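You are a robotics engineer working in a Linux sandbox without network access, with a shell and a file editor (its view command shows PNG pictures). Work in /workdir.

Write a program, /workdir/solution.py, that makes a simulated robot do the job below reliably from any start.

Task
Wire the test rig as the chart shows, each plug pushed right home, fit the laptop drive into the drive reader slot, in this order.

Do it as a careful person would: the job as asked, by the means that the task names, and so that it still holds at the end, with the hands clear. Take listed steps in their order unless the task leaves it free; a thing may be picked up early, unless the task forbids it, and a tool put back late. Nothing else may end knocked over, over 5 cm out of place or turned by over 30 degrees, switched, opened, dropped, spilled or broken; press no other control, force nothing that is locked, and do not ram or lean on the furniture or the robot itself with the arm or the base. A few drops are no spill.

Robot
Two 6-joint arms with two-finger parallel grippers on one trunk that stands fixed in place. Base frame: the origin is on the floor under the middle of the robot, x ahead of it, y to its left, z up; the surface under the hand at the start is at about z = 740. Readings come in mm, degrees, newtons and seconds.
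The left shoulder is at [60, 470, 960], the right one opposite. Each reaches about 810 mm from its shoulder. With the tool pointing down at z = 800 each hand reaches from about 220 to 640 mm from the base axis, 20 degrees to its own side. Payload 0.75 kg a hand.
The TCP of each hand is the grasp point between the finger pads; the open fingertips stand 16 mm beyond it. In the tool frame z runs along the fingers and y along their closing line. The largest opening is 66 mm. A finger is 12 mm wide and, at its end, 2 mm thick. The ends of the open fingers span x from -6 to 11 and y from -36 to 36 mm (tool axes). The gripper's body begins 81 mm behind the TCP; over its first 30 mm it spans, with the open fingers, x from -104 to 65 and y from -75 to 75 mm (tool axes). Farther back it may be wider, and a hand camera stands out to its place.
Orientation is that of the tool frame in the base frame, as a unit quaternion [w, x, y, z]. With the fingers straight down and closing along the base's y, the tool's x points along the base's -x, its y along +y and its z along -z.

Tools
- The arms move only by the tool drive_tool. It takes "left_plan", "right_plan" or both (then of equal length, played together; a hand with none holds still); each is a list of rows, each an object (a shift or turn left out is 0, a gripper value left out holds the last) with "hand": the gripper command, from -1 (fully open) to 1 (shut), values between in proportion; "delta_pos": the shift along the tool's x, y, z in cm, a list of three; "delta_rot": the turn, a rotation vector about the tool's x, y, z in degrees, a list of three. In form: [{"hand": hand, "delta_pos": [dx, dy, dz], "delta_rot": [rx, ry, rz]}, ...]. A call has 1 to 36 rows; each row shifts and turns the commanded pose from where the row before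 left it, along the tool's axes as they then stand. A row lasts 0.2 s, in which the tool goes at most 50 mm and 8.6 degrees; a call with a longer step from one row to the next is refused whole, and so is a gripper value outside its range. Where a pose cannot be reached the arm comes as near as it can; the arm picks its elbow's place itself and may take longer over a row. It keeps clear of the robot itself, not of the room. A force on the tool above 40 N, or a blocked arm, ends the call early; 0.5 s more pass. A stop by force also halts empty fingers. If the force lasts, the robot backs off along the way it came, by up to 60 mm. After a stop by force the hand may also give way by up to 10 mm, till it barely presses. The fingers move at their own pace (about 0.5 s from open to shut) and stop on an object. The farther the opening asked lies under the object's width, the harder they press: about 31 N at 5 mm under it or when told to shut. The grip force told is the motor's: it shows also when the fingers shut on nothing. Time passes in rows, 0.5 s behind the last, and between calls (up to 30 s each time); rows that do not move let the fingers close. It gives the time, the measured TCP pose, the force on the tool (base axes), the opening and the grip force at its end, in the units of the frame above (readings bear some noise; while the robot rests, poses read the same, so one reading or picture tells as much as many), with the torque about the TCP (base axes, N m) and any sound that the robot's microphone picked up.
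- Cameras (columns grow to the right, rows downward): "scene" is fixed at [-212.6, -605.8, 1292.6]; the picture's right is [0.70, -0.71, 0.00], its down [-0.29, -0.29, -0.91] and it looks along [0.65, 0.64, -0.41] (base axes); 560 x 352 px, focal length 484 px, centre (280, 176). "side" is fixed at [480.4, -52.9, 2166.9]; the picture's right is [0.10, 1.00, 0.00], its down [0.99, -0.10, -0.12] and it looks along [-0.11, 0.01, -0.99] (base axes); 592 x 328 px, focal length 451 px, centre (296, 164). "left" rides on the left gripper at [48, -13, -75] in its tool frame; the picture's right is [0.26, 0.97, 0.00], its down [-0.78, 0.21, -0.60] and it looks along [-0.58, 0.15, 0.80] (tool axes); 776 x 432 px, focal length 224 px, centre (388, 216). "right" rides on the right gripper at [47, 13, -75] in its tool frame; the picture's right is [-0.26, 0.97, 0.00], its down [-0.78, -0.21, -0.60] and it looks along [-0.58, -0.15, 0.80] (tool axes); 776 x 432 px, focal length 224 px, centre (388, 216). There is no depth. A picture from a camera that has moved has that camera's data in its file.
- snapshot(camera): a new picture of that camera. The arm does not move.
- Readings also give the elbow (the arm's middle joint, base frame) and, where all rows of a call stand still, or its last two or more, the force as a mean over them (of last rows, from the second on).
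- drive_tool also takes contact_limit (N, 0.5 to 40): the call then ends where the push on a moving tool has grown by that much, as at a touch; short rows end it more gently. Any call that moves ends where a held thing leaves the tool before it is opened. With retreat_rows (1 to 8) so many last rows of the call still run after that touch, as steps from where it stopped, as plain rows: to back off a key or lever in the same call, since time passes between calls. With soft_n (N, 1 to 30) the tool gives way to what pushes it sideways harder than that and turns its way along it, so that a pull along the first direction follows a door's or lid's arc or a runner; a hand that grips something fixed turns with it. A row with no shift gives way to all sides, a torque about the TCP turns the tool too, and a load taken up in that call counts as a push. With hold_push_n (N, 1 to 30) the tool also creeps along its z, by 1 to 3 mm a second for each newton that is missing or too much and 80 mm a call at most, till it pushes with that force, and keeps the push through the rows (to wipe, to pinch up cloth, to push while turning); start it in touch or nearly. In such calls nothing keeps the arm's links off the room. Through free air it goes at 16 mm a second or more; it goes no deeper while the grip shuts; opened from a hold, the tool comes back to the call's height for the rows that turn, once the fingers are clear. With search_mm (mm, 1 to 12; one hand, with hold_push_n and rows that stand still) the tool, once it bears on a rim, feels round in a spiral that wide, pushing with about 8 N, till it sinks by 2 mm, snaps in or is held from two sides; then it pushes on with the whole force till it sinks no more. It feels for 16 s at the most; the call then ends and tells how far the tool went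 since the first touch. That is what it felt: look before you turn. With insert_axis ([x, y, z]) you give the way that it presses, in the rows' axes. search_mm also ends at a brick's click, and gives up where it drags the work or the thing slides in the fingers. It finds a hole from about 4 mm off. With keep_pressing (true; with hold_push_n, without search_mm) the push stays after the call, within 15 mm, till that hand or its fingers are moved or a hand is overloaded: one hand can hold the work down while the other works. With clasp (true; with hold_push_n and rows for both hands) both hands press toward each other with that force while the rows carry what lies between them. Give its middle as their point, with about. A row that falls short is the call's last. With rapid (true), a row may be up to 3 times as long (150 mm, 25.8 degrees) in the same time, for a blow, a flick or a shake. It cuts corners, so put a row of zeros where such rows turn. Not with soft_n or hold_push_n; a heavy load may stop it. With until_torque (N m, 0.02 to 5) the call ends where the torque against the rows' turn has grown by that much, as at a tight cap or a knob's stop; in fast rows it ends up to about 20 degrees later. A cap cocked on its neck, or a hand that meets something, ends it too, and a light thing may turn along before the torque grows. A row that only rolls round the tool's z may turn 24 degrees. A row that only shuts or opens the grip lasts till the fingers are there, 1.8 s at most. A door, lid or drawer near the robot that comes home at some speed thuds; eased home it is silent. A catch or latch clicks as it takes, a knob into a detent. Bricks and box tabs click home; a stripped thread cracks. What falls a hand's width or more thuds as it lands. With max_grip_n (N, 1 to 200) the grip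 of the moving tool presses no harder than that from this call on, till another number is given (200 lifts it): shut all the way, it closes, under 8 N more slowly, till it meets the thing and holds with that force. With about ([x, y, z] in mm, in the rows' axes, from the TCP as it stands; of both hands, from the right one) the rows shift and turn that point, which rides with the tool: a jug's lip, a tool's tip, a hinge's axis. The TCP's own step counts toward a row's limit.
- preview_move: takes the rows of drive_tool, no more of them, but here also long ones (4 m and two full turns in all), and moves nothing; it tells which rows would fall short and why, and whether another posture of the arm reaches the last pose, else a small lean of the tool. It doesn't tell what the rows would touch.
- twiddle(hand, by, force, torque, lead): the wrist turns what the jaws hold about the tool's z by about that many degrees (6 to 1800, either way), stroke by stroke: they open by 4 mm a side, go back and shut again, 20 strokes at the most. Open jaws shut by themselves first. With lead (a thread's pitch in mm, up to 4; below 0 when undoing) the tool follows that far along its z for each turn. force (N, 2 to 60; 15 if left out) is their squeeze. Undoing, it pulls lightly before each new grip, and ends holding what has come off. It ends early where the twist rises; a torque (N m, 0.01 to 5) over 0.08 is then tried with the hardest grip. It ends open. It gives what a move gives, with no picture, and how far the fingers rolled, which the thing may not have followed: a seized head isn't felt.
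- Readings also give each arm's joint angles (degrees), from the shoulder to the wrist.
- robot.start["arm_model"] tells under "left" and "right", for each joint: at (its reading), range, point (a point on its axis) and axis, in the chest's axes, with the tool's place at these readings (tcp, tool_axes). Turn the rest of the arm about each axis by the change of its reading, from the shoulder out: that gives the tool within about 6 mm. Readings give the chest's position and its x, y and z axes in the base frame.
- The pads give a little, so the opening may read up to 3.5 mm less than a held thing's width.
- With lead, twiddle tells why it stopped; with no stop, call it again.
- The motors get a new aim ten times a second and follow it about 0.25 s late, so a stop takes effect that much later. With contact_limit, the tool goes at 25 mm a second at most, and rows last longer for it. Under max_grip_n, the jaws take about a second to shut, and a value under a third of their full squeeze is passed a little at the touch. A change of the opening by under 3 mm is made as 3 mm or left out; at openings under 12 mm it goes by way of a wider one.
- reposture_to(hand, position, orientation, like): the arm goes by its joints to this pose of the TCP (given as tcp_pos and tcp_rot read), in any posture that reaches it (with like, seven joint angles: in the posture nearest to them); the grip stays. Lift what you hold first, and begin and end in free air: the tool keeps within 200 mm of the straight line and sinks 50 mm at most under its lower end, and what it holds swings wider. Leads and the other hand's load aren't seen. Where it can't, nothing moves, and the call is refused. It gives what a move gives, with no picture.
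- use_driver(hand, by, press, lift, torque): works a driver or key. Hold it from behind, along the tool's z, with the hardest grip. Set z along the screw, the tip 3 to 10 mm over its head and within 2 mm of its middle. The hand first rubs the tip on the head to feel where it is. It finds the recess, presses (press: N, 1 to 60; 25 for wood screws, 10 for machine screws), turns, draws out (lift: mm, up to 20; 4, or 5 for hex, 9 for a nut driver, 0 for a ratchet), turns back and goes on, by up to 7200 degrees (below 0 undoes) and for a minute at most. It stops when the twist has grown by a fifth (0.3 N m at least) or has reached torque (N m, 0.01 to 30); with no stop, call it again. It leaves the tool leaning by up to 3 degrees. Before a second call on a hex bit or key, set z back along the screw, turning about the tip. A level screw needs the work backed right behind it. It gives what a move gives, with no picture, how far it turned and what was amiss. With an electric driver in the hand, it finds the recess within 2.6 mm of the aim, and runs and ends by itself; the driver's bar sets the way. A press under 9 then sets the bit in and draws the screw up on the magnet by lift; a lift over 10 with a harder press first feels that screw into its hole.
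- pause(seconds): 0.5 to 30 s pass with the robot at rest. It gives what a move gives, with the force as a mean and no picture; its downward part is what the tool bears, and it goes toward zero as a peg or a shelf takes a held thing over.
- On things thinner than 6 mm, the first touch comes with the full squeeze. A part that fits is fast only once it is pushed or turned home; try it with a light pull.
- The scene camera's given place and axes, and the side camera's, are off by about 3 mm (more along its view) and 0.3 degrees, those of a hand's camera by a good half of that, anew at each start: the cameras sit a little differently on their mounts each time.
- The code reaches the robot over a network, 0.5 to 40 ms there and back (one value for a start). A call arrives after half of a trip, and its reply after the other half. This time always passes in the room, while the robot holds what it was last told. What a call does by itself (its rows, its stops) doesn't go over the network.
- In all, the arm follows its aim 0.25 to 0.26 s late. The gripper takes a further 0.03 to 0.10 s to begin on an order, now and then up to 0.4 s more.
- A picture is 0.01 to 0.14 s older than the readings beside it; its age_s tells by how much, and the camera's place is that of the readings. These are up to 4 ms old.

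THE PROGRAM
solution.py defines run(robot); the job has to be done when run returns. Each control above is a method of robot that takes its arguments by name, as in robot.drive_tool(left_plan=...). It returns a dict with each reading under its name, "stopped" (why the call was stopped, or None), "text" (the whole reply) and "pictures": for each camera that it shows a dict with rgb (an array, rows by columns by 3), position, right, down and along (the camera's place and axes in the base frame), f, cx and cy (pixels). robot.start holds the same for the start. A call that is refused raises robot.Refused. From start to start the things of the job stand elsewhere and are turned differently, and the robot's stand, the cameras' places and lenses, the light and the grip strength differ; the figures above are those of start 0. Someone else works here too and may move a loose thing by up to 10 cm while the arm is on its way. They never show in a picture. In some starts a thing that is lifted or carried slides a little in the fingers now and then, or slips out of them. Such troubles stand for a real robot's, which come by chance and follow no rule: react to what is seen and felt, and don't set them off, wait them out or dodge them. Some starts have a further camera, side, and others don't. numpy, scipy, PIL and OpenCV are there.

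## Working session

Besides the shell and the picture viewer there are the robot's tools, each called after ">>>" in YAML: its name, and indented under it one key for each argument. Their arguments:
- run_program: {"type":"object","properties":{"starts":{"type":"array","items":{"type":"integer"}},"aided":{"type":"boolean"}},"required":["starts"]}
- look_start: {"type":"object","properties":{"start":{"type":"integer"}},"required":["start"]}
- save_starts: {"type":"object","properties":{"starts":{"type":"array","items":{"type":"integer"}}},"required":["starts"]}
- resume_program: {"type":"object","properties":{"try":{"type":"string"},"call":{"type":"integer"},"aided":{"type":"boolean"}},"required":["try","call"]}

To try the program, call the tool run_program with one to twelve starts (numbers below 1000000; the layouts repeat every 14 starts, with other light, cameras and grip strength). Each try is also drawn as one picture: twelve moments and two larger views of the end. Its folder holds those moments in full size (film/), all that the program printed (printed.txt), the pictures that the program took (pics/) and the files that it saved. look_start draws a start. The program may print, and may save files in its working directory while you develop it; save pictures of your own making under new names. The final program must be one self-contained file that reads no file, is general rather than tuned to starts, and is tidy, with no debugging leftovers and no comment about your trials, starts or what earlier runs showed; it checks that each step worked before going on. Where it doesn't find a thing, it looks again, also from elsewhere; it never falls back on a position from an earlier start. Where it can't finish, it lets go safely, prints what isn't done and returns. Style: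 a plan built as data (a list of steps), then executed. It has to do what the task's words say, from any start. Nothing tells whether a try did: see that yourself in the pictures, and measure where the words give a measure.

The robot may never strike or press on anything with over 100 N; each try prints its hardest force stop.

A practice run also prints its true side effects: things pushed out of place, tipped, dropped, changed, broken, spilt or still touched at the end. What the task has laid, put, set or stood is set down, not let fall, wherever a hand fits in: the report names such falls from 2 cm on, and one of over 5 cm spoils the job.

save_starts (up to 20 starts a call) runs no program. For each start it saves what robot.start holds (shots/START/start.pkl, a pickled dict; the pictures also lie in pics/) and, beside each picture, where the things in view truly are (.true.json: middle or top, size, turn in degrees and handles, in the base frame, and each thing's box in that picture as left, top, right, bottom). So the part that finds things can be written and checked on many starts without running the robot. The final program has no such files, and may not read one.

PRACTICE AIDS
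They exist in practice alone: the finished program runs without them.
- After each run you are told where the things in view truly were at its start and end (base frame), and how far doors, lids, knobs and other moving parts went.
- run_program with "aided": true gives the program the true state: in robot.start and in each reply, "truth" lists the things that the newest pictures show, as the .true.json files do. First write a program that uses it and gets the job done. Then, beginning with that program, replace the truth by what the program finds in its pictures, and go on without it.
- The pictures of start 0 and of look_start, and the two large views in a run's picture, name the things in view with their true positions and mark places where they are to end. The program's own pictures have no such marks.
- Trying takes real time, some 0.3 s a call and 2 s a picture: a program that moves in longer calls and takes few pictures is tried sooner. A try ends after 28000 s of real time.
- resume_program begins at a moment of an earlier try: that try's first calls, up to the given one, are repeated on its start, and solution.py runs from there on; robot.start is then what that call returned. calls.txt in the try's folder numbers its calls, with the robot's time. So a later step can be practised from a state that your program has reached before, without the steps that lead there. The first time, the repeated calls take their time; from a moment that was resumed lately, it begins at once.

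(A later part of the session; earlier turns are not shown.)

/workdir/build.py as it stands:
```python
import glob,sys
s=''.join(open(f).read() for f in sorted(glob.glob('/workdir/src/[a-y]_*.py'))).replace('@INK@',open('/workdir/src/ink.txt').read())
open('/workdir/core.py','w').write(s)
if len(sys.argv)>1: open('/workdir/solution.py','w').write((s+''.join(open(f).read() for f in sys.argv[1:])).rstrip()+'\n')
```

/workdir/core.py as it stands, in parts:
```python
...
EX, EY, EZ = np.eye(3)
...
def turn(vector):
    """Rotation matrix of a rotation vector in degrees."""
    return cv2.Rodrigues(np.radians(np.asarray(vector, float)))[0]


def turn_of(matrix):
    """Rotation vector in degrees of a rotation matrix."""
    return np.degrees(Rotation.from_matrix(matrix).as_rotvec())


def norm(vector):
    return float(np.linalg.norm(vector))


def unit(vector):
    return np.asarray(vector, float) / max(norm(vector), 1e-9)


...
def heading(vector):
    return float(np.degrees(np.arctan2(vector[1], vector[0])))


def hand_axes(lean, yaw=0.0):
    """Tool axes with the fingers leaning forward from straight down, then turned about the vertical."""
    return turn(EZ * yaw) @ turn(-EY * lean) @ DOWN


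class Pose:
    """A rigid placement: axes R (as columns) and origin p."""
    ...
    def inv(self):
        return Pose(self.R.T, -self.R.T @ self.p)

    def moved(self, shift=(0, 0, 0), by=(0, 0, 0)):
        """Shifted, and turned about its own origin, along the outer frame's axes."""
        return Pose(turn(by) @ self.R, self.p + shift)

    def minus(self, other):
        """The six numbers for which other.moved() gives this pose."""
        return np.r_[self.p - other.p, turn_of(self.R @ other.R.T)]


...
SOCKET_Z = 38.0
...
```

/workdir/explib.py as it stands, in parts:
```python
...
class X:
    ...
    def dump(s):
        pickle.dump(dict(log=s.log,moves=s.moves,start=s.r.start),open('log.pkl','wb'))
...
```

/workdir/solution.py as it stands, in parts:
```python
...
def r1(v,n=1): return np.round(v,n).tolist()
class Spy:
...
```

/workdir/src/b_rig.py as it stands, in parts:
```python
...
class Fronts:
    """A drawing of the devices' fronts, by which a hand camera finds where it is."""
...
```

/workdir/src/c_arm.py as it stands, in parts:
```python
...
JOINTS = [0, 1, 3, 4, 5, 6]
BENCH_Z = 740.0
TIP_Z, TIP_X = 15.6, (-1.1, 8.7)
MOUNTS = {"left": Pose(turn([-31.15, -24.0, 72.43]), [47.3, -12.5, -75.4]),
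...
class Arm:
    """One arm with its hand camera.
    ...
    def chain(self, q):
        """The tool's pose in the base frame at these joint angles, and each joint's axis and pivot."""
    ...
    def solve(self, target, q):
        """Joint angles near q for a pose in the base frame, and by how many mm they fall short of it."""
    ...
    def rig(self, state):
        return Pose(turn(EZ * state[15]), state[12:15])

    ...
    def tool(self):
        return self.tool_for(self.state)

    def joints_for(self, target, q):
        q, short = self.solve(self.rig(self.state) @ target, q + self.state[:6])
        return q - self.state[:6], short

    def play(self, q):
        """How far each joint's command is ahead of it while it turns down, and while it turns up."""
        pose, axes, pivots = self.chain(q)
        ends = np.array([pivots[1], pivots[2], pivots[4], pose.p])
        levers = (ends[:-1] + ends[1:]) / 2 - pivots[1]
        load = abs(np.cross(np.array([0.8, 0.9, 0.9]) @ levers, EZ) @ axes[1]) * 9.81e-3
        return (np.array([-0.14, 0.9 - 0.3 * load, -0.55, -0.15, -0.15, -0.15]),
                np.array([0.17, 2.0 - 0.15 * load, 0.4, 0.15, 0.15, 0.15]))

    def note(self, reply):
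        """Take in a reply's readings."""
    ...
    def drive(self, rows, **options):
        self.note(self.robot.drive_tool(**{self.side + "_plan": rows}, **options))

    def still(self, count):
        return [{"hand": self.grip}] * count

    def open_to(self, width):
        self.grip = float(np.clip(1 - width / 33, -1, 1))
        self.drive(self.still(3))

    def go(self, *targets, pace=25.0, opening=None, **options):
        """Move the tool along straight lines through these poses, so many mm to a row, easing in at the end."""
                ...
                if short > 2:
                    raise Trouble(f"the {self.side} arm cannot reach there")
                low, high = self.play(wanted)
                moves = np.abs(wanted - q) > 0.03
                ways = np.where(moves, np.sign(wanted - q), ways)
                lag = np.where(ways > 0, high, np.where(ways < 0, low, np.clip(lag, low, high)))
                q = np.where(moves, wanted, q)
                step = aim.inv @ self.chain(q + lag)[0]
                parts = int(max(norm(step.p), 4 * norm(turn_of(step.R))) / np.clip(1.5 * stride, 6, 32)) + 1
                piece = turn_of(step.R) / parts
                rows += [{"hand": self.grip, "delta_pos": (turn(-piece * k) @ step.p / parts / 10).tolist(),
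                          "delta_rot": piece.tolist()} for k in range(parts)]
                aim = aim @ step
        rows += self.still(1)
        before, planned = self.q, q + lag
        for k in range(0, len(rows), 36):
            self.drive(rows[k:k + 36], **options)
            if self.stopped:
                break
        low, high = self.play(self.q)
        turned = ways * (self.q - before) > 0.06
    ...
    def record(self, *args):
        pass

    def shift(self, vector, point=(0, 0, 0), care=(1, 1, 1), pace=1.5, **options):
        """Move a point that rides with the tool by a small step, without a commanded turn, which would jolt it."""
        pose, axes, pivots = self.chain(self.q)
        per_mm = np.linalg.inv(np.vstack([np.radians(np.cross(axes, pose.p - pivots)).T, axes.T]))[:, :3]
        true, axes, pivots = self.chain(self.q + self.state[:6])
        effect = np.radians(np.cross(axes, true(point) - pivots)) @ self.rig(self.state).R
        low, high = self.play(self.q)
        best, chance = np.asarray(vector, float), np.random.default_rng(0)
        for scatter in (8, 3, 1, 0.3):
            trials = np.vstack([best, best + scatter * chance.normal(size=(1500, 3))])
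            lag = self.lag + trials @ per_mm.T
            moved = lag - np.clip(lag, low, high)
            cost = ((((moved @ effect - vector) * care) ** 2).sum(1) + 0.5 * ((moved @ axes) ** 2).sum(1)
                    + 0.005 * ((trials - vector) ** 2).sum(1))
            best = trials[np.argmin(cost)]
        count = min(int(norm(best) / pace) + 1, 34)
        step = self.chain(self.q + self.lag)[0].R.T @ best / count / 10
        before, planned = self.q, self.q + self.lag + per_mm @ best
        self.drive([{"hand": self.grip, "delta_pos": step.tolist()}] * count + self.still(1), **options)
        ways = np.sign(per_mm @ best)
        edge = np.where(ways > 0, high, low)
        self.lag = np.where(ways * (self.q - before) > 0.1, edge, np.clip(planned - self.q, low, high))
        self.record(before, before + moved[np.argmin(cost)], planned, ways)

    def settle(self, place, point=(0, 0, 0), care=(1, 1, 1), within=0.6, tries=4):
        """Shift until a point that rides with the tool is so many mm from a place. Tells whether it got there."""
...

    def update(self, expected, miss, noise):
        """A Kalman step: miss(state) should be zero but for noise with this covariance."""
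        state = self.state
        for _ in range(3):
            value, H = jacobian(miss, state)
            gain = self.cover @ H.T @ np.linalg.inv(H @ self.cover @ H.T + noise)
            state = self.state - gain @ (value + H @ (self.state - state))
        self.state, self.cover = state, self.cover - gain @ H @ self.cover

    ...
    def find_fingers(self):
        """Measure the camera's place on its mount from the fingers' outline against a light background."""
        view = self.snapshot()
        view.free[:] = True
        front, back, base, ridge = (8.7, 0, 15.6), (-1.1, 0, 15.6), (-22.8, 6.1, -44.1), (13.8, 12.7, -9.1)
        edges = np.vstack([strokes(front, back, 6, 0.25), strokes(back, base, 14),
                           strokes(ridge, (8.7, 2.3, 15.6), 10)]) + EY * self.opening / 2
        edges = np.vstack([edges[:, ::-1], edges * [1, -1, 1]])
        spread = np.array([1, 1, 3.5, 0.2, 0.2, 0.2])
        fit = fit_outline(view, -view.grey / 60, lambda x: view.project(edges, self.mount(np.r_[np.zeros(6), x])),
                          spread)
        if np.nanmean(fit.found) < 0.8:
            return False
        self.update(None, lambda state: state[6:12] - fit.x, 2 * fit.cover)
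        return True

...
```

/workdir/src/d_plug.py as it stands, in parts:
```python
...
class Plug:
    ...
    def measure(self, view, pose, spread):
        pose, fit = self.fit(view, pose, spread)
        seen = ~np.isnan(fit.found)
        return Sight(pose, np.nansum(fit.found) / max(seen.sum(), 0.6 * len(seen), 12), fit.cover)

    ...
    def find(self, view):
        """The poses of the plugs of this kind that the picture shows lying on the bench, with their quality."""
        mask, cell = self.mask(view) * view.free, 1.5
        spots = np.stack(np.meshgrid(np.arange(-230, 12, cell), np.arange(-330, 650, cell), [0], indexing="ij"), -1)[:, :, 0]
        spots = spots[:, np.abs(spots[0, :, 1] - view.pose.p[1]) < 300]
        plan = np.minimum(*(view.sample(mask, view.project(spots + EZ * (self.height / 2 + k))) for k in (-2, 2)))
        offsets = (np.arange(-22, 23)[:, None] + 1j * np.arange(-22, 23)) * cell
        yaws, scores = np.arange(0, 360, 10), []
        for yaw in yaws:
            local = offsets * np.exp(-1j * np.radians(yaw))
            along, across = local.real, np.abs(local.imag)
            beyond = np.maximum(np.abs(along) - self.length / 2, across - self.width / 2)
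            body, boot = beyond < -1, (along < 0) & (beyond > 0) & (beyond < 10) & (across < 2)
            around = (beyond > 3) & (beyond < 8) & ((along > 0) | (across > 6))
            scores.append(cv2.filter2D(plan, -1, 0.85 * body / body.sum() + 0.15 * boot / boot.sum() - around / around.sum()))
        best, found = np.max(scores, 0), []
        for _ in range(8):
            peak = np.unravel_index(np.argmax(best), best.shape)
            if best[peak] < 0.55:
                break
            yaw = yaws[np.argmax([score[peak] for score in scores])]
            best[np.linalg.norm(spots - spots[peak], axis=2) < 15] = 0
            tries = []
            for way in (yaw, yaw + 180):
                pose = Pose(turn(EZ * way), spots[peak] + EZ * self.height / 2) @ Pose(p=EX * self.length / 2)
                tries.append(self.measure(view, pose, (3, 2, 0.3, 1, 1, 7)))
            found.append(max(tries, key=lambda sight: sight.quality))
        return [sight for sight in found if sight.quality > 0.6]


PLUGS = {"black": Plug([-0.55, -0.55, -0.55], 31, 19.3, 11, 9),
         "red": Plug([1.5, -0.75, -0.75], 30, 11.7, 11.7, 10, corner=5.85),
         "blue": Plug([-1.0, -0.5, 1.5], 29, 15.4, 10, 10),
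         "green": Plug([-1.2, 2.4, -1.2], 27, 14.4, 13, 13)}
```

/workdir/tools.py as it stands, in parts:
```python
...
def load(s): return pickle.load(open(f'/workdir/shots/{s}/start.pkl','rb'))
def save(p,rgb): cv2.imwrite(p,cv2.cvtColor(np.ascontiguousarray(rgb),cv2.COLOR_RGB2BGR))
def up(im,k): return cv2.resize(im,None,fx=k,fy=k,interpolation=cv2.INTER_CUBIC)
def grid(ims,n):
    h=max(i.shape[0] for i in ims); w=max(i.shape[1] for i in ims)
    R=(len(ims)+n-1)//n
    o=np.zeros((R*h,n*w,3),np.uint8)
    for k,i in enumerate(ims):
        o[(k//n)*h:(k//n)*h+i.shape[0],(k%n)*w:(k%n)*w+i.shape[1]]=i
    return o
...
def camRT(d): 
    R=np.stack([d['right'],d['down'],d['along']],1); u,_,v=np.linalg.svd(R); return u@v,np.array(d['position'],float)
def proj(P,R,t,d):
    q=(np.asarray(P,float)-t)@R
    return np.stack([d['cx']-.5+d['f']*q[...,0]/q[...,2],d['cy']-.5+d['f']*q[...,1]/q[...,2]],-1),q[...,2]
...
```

View /workdir/runs/012_start3/film.png

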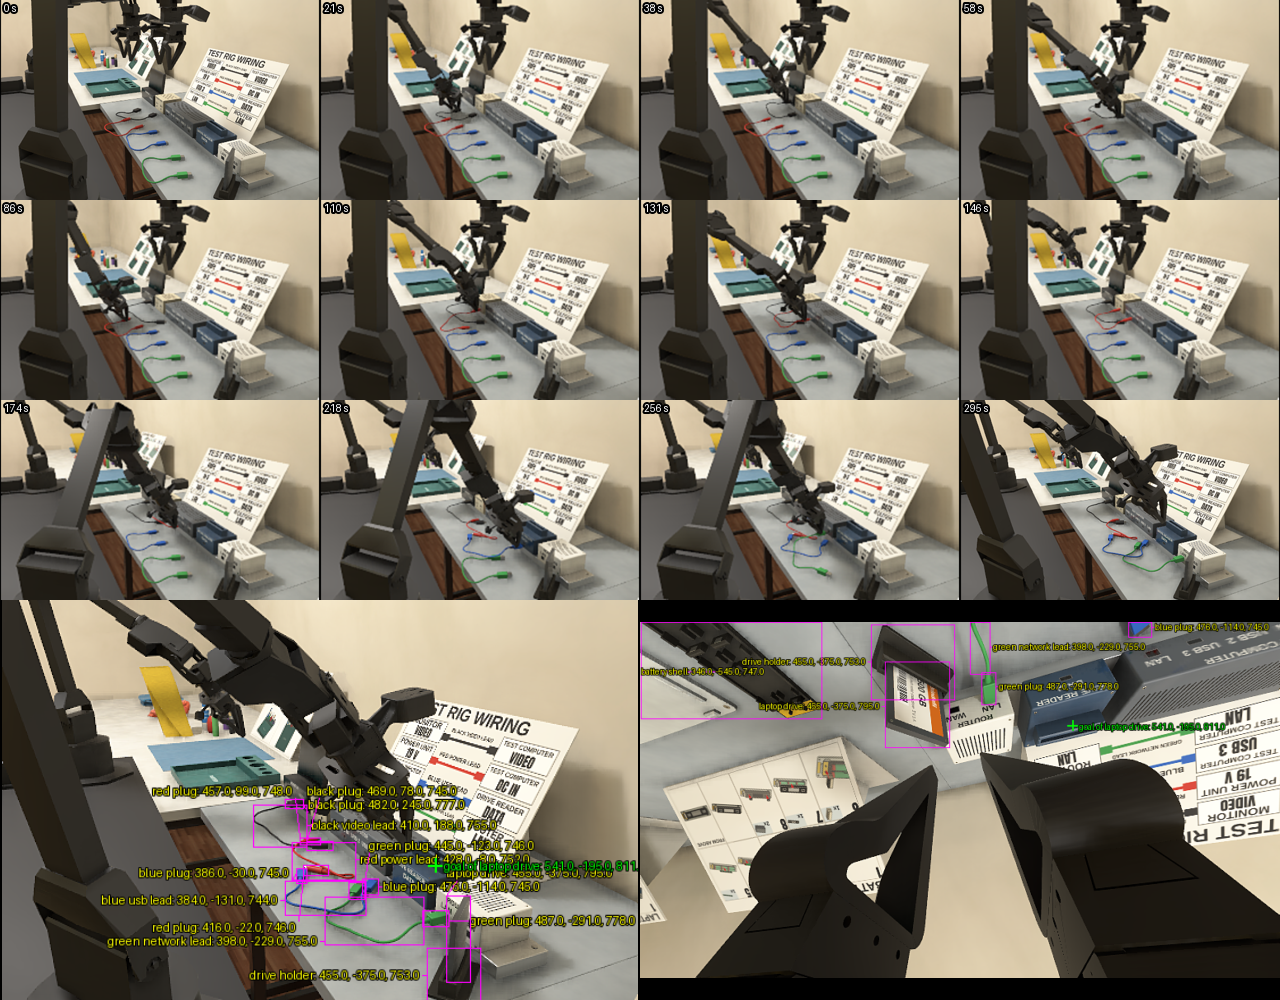

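```bash
cd /workdir; python - <<'E'
from tools import *
a=cv2.imread('runs/012_start3/film/11_295s.png')[60:330,260:530,::-1]
b=cv2.imread('runs/012_start3/film/08_174s.png')[60:330,200:470,::-1]
c=cv2.imread('runs/012_start3/film/00_0s.png')[0:270,200:470,::-1]
g=lambda im:(255*(up(im,2)/255.)**.55).astype('u1')
ims=[g(a),g(b),g(c)]
for s in (0,3,5):
    d=load(s); p=d['pictures']['scene']; R,t=camRT(p)
    uv,_=proj(np.array(d['right_tcp_pos'])+[0,0,70],R,t,p); u,v=uv.astype(int); v=max(v,90); u=min(max(u,90),470)
    ims.append((255*(up(p['rgb'][v-90:v+90,u-90:u+90],3)/255.)**.55).astype('u1'))
save('tmp/f.png',grid(ims,3))
E
```

```text
(no output)
```

View /workdir/tmp/f.png

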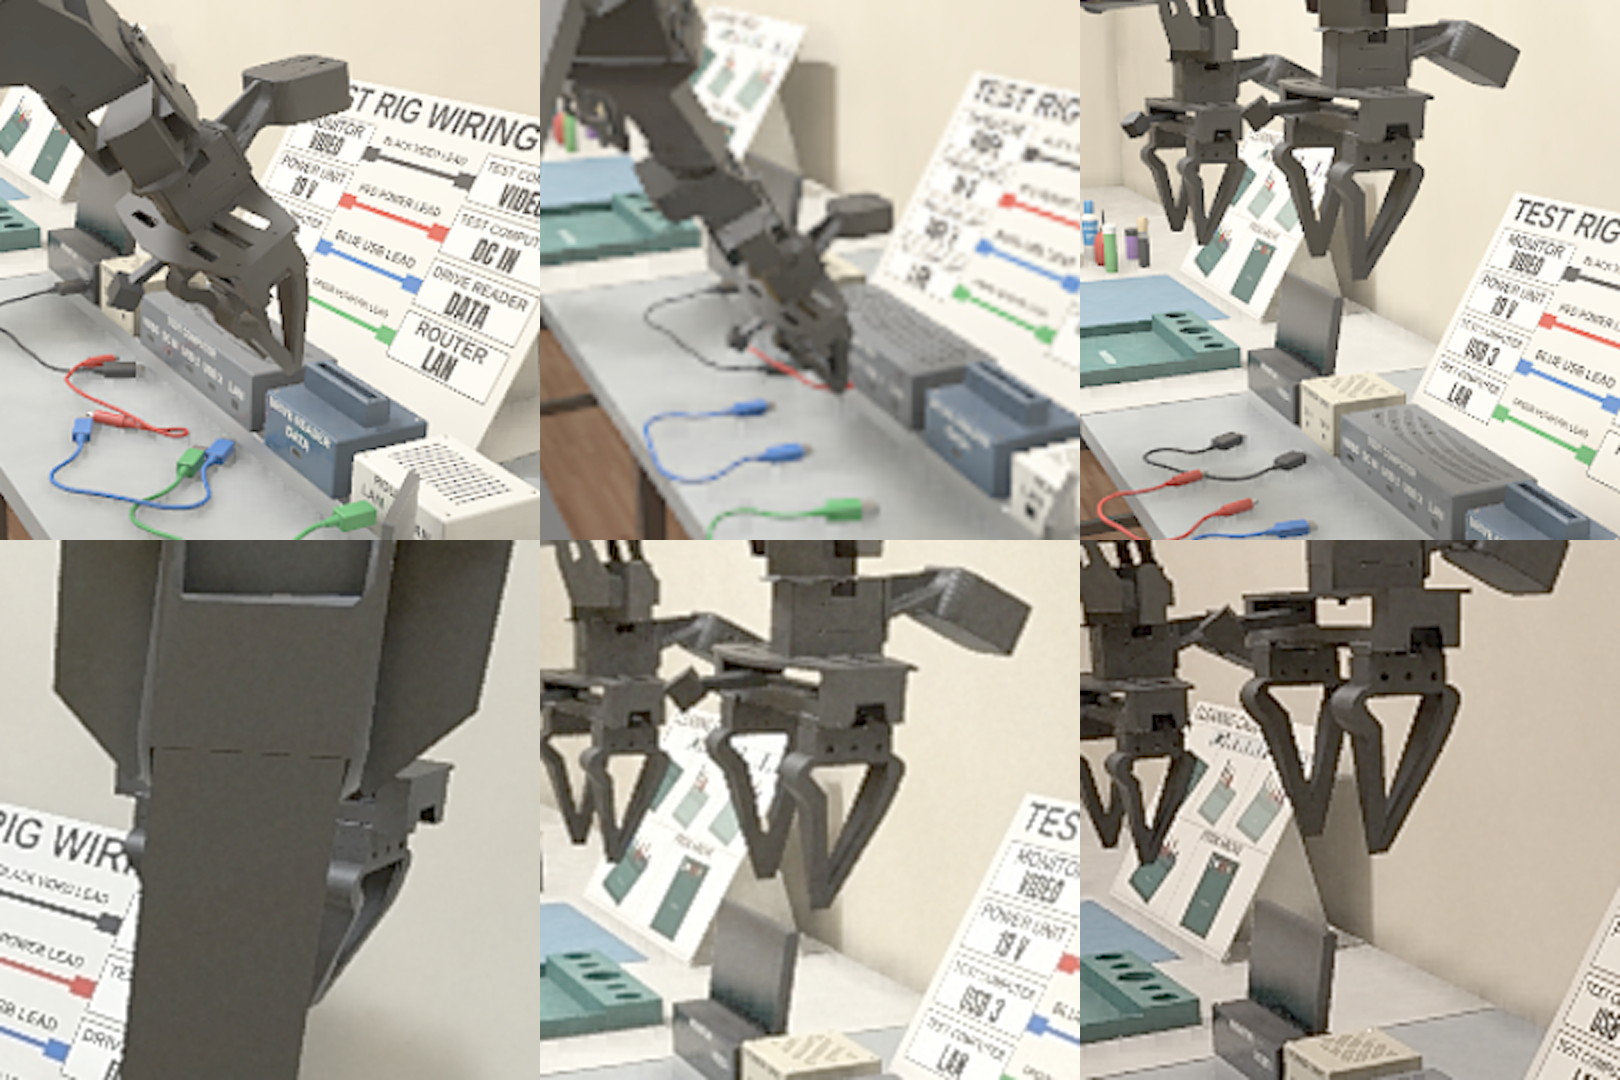

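```bash
cd /workdir; python - <<'E'
s=open('/workdir/src/c_arm.py').read()
s=s.replace("def update(self, expected, miss, noise):","def update(self, miss, noise):").replace("self.update(None, ","self.update(")
s=s.replace('''BENCH_Z = 740.0
''','''STIFFNESS = np.array([4.3, 4.3, 4.8, 1.2, 3.0, 1.0])  # N m per degree
BENCH_Z = 740.0
''')
s=s.replace("def shift(self, vector, point=(0, 0, 0), care=(1, 1, 1), pace=1.5, **options):","def shift(self, vector, point=(0, 0, 0), care=(1, 1, 1), pace=1.5, free=True):")
s=s.replace('''        self.drive([{"hand": self.grip, "delta_pos": step.tolist()}] * count + self.still(1), **options)
        ways = np.sign(per_mm @ best)
        edge = np.where(ways > 0, high, low)
        self.lag = np.where(ways * (self.q - before) > 0.1, edge, np.clip(planned - self.q, low, high))
        self.record(before, before + moved[np.argmin(cost)], planned, ways)
''','''        self.drive([{"hand": self.grip, "delta_pos": step.tolist()}] * count + self.still(1))
        ways = np.sign(per_mm @ best)
        if free:
            edge = np.where(ways > 0, high, low)
            self.lag = np.where(ways * (self.q - before) > 0.1, edge, np.clip(planned - self.q, low, high))
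        elif not self.stopped:
            self.lag = planned - self.q
        self.record(before, before + moved[np.argmin(cost)], planned, ways)  # dbg

    def press(self, force, point):
        """Push with this force through a point that rides with the tool, each joint's command leading by its share."""
        true, axes, pivots = self.chain(self.q + self.state[:6])
        force, levers = self.rig(self.state).R @ force, np.cross(axes, true(point) - pivots)
        ways = np.linalg.solve(np.vstack([np.radians(levers).T, axes.T]), np.r_[unit(force), 0, 0, 0])
        low, high = self.play(self.q)
        lag = low + (high - low) * np.clip(0.5 + ways / 0.06, 0, 1) + levers @ force / 1000 / STIFFNESS
        step, planned = self.chain(self.q + self.lag)[0].inv @ self.chain(self.q + lag)[0], self.q + lag
        self.drive(self.rows_for(step, 3.0) + self.still(1))
        if not self.stopped:
            self.lag = planned - self.q
''')
s=s.replace('''                parts = int(max(norm(step.p), 4 * norm(turn_of(step.R))) / np.clip(1.5 * stride, 6, 32)) + 1
                piece = turn_of(step.R) / parts
                rows += [{"hand": self.grip, "delta_pos": (turn(-piece * k) @ step.p / parts / 10).tolist(),
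                          "delta_rot": piece.tolist()} for k in range(parts)]
''','''                rows += self.rows_for(step, np.clip(1.5 * stride, 6, 32))
''')
s=s.replace('''    def open_to(self, width):''','''    def rows_for(self, step, longest):
        """Rows of so many mm at most that move the command by a step given in its own axes."""
        parts = int(max(norm(step.p), 4 * norm(turn_of(step.R))) / longest) + 1
        piece = turn_of(step.R) / parts
        return [{"hand": self.grip, "delta_pos": (turn(-piece * k) @ step.p / parts / 10).tolist(),
                 "delta_rot": piece.tolist()} for k in range(parts)]

    def open_to(self, width):''')
s=s.replace('''        self.note(self.robot.drive_tool(**{self.side + "_plan": rows}, **options))
''','''        self.note(self.robot.drive_tool(**{self.side + "_plan": rows}, **options))
        if "commanded pose is now the measured" in (self.stopped or ""):
            self.lag = np.mean(self.play(self.q), 0)
''')
s=s.replace('''    def play(self, q):''','''    def reaches(self, target):
        """Whether the tool gets to this pose with the elbow still well bent."""
        q, short = self.joints_for(target, WORKING_POSTURE)
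        return short < 0.5 and q[2] > 48

    def play(self, q):''').replace("BENCH_Z = 740.0\n","WORKING_POSTURE = np.array([52.0, 42, 87, -45, 37, 87])\nBENCH_Z = 740.0\n")
open('/workdir/src/c_arm.py','w').write(s)
s=open('/workdir/src/d_plug.py').read()
s=s.replace("19.3, 11, 9)","19.3, 11, 10)").replace("14.4, 13, 13)","14.4, 13, 14.5)").replace("15.4, 10, 10)","15.4, 10, 10.5)")
s=s.replace('''        return [sight for sight in found if sight.quality > 0.6]
''','''        kept = []
        for sight in sorted(found, key=lambda sight: -sight.quality):
            if sight.quality > 0.72 and all(norm(self.middle(sight.pose) - self.middle(k.pose)) > 24 for k in kept):
                kept.append(sight)
        return kept

    def middle(self, pose):
        return pose(-EX * (self.length / 2 + 3))
''')
open('/workdir/src/d_plug.py','w').write(s)
E
cat > e6.py <<'E'
def run(robot):
    robot=Spy(robot)
    try: body(robot)
    finally: dump(robot)
def body(robot):
    fronts=Fronts(); arms={s:Arm(robot,s) for s in('left','right')}
    def look(arm,tag):
        robot.tag=tag; v=arm.look(fronts)
        if not v.located: print('NL',tag,end='; ')
        return v
    def heard(arm): return [l for l in arm.reply['text'].split('\n') if 'heard' in l or 'stopped' in l]
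    for side,jobs in (('left',(('red',0,329),('red',1,222),('black',0,440),('black',1,264))),('right',(('blue',0,138),('green',0,96),('blue',1,0),('green',1,-96)))):
        arm=arms[side]; y=220+arm.sign*230
        arm.go(Pose(hand_axes(72),[-110,y,330])); robot.tag='fingers'; arm.find_fingers()
        arm.go(Pose(hand_axes(50),[-80,y,130])); look(arm,'cal')
        mid=-arm.state[13]
        arm.go(Pose(hand_axes(35),[-80,mid+arm.sign*100,90])); look(arm,'cal')
        for col,k,sy in jobs:
            plug=PLUGS[col]
            arm.go(Pose(hand_axes(15),[-140,min(sy+40,450) if side=='left' else min(sy+40,130),170]),opening=66); v=look(arm,col+' survey')
            S=sorted([s for s in plug.find(v)],key=lambda s:-s.quality)[:2-k]
            if not S: print('none',col); continue
            P=max(S,key=lambda s:s.pose.p[1]).pose
            lean=25; th=np.radians(lean)
            hold=Pose(hand_axes(lean),[-13-TIP_Z*np.sin(th)+4*np.cos(th),0,1.2+TIP_Z*np.cos(th)+TIP_X[1]*np.sin(th)-plug.height/2])
            flat=lambda P:Pose(turn(EZ*heading(P.R[:,0])),[*P.p[:2],plug.height/2])
            print('==',col,k,r1(P.p),round(heading(P.R[:,0])))
            try:
                arm.go((flat(P)@hold).moved([-5,0,45]),opening=plug.width+16); v=look(arm,col+' above')
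                s=plug.measure(v,flat(P),(3,3,.3,1,1,4)); P=s.pose
                arm.go((flat(P)@hold).moved([0,0,6]),pace=10); v=look(arm,col+' near')
                s=plug.measure(v,flat(P),(1.5,1.5,.2,1,1,3)); P=s.pose; G=flat(P)@hold
                arm.settle(G.p,care=(.4,.6,1),within=.7,tries=3); e=r1(arm.tool.minus(G))
                arm.open_to(0); v=look(arm,col+' gripped')
                s=plug.measure(v,flat(P),(1.5,1.5,.15,1,.7,2)); held=arm.tool.inv@s.pose
                def rel(h): return r1((hold@h).minus(Pose()),2)
                print(' grip',arm.opening,e,'held',rel(held),'q%.2f'%s.quality)
                def chk(v,tag):
                    a=plug.measure(v,arm.tool@held,(.5,.3,.15,.3,.5,.3)); b=plug.measure(v,arm.tool@held,(3,.3,2,.5,8,.5))
                    print('  ',tag,rel(arm.tool.inv@a.pose),'%.2f'%a.quality,rel(arm.tool.inv@b.pose),'%.2f'%b.quality)
                nose=held(EX*plug.nose); sock=np.array([0,sy,SOCKET_Z])
                at=lambda x,z=0:Pose(p=sock+[x-plug.nose,0,z])@held.inv
                up=arm.tool.moved([-8,0,50]); arm.go(up,at(-55,22),at(-40,6),at(-24,2)); v=look(arm,col+' pre'); chk(v,'pre')
                aim=np.zeros(3); inside=False
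                for dy,dz in ((0,0),(0,.8),(0,-.8),(.8,0),(-.8,0),(.8,.8),(-.8,-.8),(-.8,.8),(.8,-.8),(0,1.6),(0,-1.6)):
                    aim=sock+[0,dy,dz]; o=[]
                    for x in ((-14,-9,-5,-2) if dy==dz==0 else (-9,-5,-2)):
                        arm.shift(aim+[x,0,.1*max(-x-5,0)]-arm.tool(nose),nose,(.3,1,1)); o.append(r1(arm.tool(nose)-sock))
                        if x==-9 and dy==dz==0: v=look(arm,col+' close'); chk(v,'close')
                    F0=arm.force
                    for x in (1.5,4.5):
                        p=arm.tool(nose); arm.shift([x-p[0],*(.5*(aim-p)[1:]*(x<2))],nose,(1,1,1),free=False); o.append(r1(arm.tool(nose)-sock))
                        if arm.tool(nose)[0]<-.2 and x>2: break
                    print('  peck',(dy,dz),o[-3:],r1(arm.force-F0,0))
                    if arm.tool(nose)[0]>2: inside=True; break
                    v=look(arm,col+' blocked'); chk(v,'blocked')
                    arm.shift([-14,0,1],nose,(.3,1,1),pace=3)
                if inside:
                    for P_ in (4,8,12,16,20,24,28):
                        arm.press(EX*P_,nose); print('  press',P_,r1(arm.tool(nose)-sock-EX*plug.nose),r1(arm.force-F0,0),heard(arm))
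                        if heard(arm): break
                    v=look(arm,col+' in'); chk(v,'in')
                    arm.press(EX*0.1,nose); print('  relax',r1(arm.tool(nose)-sock-EX*plug.nose),r1(arm.force-F0,0))
                arm.open_to(plug.width+12); print('  open',r1(arm.tool(nose)-sock-EX*plug.nose))
                arm.go(arm.tool.moved([-8,0,25]),arm.tool.moved([-35,0,50])); v=look(arm,col+' after')
                s=plug.measure(v,Pose(p=sock),(3,.4,.4,1,2,1)); print('  after',r1(s.pose.minus(Pose(p=sock))),'%.2f'%s.quality)
            except Trouble as e: print(e); arm.open_to(40)
        arm.go(Pose(hand_axes(35),[-110,mid+arm.sign*330,200]))
E
python build.py src/x_dbg.txt e6.py
```

```text
(no output)
```

>>> run_program:
  starts: [0]
  aided: true

```text
start 0: the program ran to its end; ended at 547 s after 359 calls; force stops 4, the hardest at 48 N; side effects: none; picture: runs/016_start0/film.png
truly, at the start (base frame, mm): black video lead middle [388.0, 305.0, 743.0]; black plug middle [475.0, 318.0, 745.0], turned -113.0 degrees; black plug middle [439.0, 233.0, 745.0], turned -113.0 degrees; red power lead middle [358.0, 151.0, 743.0]; red plug middle [446.0, 156.0, 746.0], turned -118.0 degrees; red plug middle [403.0, 75.0, 746.0], turned -118.0 degrees; blue usb lead middle [376.0, -166.0, 743.0]; blue plug middle [457.0, -129.0, 745.0], turned -94.0 degrees; blue plug middle [446.0, -215.0, 745.0], turned -94.0 degrees; green network lead middle [381.0, -209.0, 744.0]; green plug middle [466.0, -179.0, 746.0], turned -100.0 degrees; green plug middle [447.0, -269.0, 746.0], turned -100.0 degrees; laptop drive middle [448.0, -382.0, 795.0], turned -103.0 degrees; drive reader slot top [541.0, -195.0, 811.0], turned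 -90.0 degrees; drive holder middle [448.0, -382.0, 753.0], turned -103.0 degrees; wiring chart middle [696.0, 26.0, 873.0], turned -94.0 degrees
truly, at the end (base frame, mm): black video lead middle [400.0, 179.0, 763.0]; black plug middle [482.0, 244.0, 778.0], turned -89.0 degrees; black plug middle [455.0, 80.0, 748.0], turned -120.0 degrees; red power lead middle [410.0, 82.0, 763.0]; red plug middle [484.0, 134.0, 778.0], turned -90.0 degrees; red plug middle [483.0, 27.0, 778.0], turned -90.0 degrees; blue usb lead middle [412.0, -127.0, 765.0]; blue plug middle [483.0, -57.0, 778.0], turned -89.0 degrees; blue plug middle [483.0, -195.0, 778.0], turned -90.0 degrees; green network lead middle [398.0, -242.0, 767.0]; green plug middle [461.0, -179.0, 749.0], turned -81.0 degrees; green plug middle [487.0, -291.0, 778.0], turned -90.0 degrees; laptop drive middle [448.0, -382.0, 795.0], turned -103.0 degrees; drive reader slot top [541.0, -195.0, 811.0], turned -90.0 degrees; drive holder middle [448.0, -382.0, 753.0], turned -103.0 degrees; battery shell middle [346.0, -545.0, 747.0], turned -2.0 degrees
-0.02, 0.06, -1.46] 0.88 [1.1, -0.63, 0.29, -0.09, 0.44, -1.5] 0.88
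   close [1.41, -0.67, 0.24, -0.03, -0.18, -1.44] 0.88 [1.02, -0.59, 0.52, -0.09, 0.04, -1.44] 0.86
  peck (0, 0) [[-2.5, -0.7, -1.2], [1.0, 0.0, -0.2], [2.0, 0.3, -0.1]] [-6.0, -1.0, 2.0]
   blocked [1.38, -0.67, 0.26, -0.01, -0.05, -1.36] 0.88 [0.62, -0.53, 0.76, -0.14, 0.66, -1.44] 0.86
  peck (0, 0.8) [[-2.0, -0.1, 1.1], [1.1, 1.4, 0.8], [1.0, 2.7, -2.2]] [-8.0, -4.0, 2.0]
   blocked [1.4, -0.68, 0.28, -0.02, -0.32, -1.34] 0.88 [0.85, -0.57, 0.7, -0.03, -0.15, -1.32] 0.88
  peck (0, -0.8) [[-0.9, -0.0, 1.1], [1.2, 1.7, 0.0], [1.3, 2.6, -1.5]] [6.0, 6.0, 4.0]
   blocked [1.31, -0.75, 0.3, -0.01, -0.25, -1.3] 0.88 [0.37, -0.55, 0.94, -0.1, 0.44, -1.35] 0.88
  peck (0.8, 0) [[-2.1, 2.0, -0.8], [0.4, 1.7, -0.3], [1.3, 1.3, -1.4]] [-8.0, -4.0, -1.0]
   blocked [1.37, -0.78, 0.3, -0.01, -0.32, -1.31] 0.88 [0.52, -0.6, 0.93, -0.06, 0.12, -1.35] 0.88
  peck (-0.8, 0) [[-1.9, -1.2, -0.9], [0.9, -1.4, -0.5], [2.8, -0.4, -0.3]] [-5.0, -2.0, -0.0]
  press 4 [-7.6, -0.4, -0.3] [-3.0, 0.0, -2.0] []
  press 8 [-7.3, -0.5, -0.2] [-8.0, -1.0, -3.0] []
  press 12 [-6.6, -0.6, -0.2] [-5.0, 2.0, -3.0] []
  press 16 [-5.2, -0.8, -0.2] [-15.0, -3.0, -4.0] []
  press 20 [-2.6, -1.0, -0.1] [-11.0, -0.0, -6.0] []
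  press 24 [-0.4, -1.1, -0.3] [-21.0, -4.0, -4.0] ['heard: snap']
   in [1.24, -0.81, 0.21, -0.01, -0.07, -1.41] 0.72 [0.57, -0.64, 1.16, -0.07, -0.61, -1.37] 0.88
  relax [-0.6, -0.8, -0.3] [1.0, 2.0, 0.0]
  open [-0.9, -0.6, -0.4]
  after [-0.4, 0.1, 0.5, 1.0, 0.3, 0.0] 1.00
== green 1 [-40.0, -75.7, 6.5] -8
 grip 13.9 [-0.0, 0.6, -0.1, 0.1, -0.4, -0.4] held [0.03, -0.09, 0.03, -0.32, 0.35, 0.4] q0.77
   pre [0.12, -0.16, 0.05, -0.27, 0.45, 0.26] 0.75 [-0.26, -0.14, 0.24, -0.32, 1.06, 0.1] 0.75
   close [0.06, -0.18, 0.1, -0.23, 0.34, 0.23] 0.75 [-0.42, -0.14, 0.37, -0.22, 0.95, 0.04] 0.75
  peck (0, 0) [[-1.8, -0.1, -0.6], [1.6, -0.5, 0.2], [3.0, -0.6, -0.2]] [-1.0, 0.0, -1.0]
  press 4 [-10.5, -0.0, -0.1] [2.0, 3.0, -1.0] []
  press 8 [-9.2, -0.2, 0.0] [-2.0, 2.0, -2.0] []
  press 12 [-7.3, -0.4, -0.3] [-5.0, 1.0, -4.0] []
  press 16 [-5.8, -0.4, -0.2] [-9.0, 1.0, -2.0] []
  press 20 [-4.3, -0.6, -0.2] [-14.0, -1.0, -2.0] []
  press 24 [-0.4, -0.6, -0.0] [-17.0, -2.0, -6.0] ['heard: snap']
   in [0.08, -0.11, 0.14, -0.31, 0.18, 0.31] 0.77 [-0.24, -0.06, 0.44, -0.33, 0.09, 0.26] 0.77
  relax [-0.2, -0.4, -0.2] [2.0, 4.0, 4.0]
  open [-0.3, -0.6, -0.0]
  after [-0.5, -0.3, 0.2, 0.4, 0.8, -0.0] 1.00
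```

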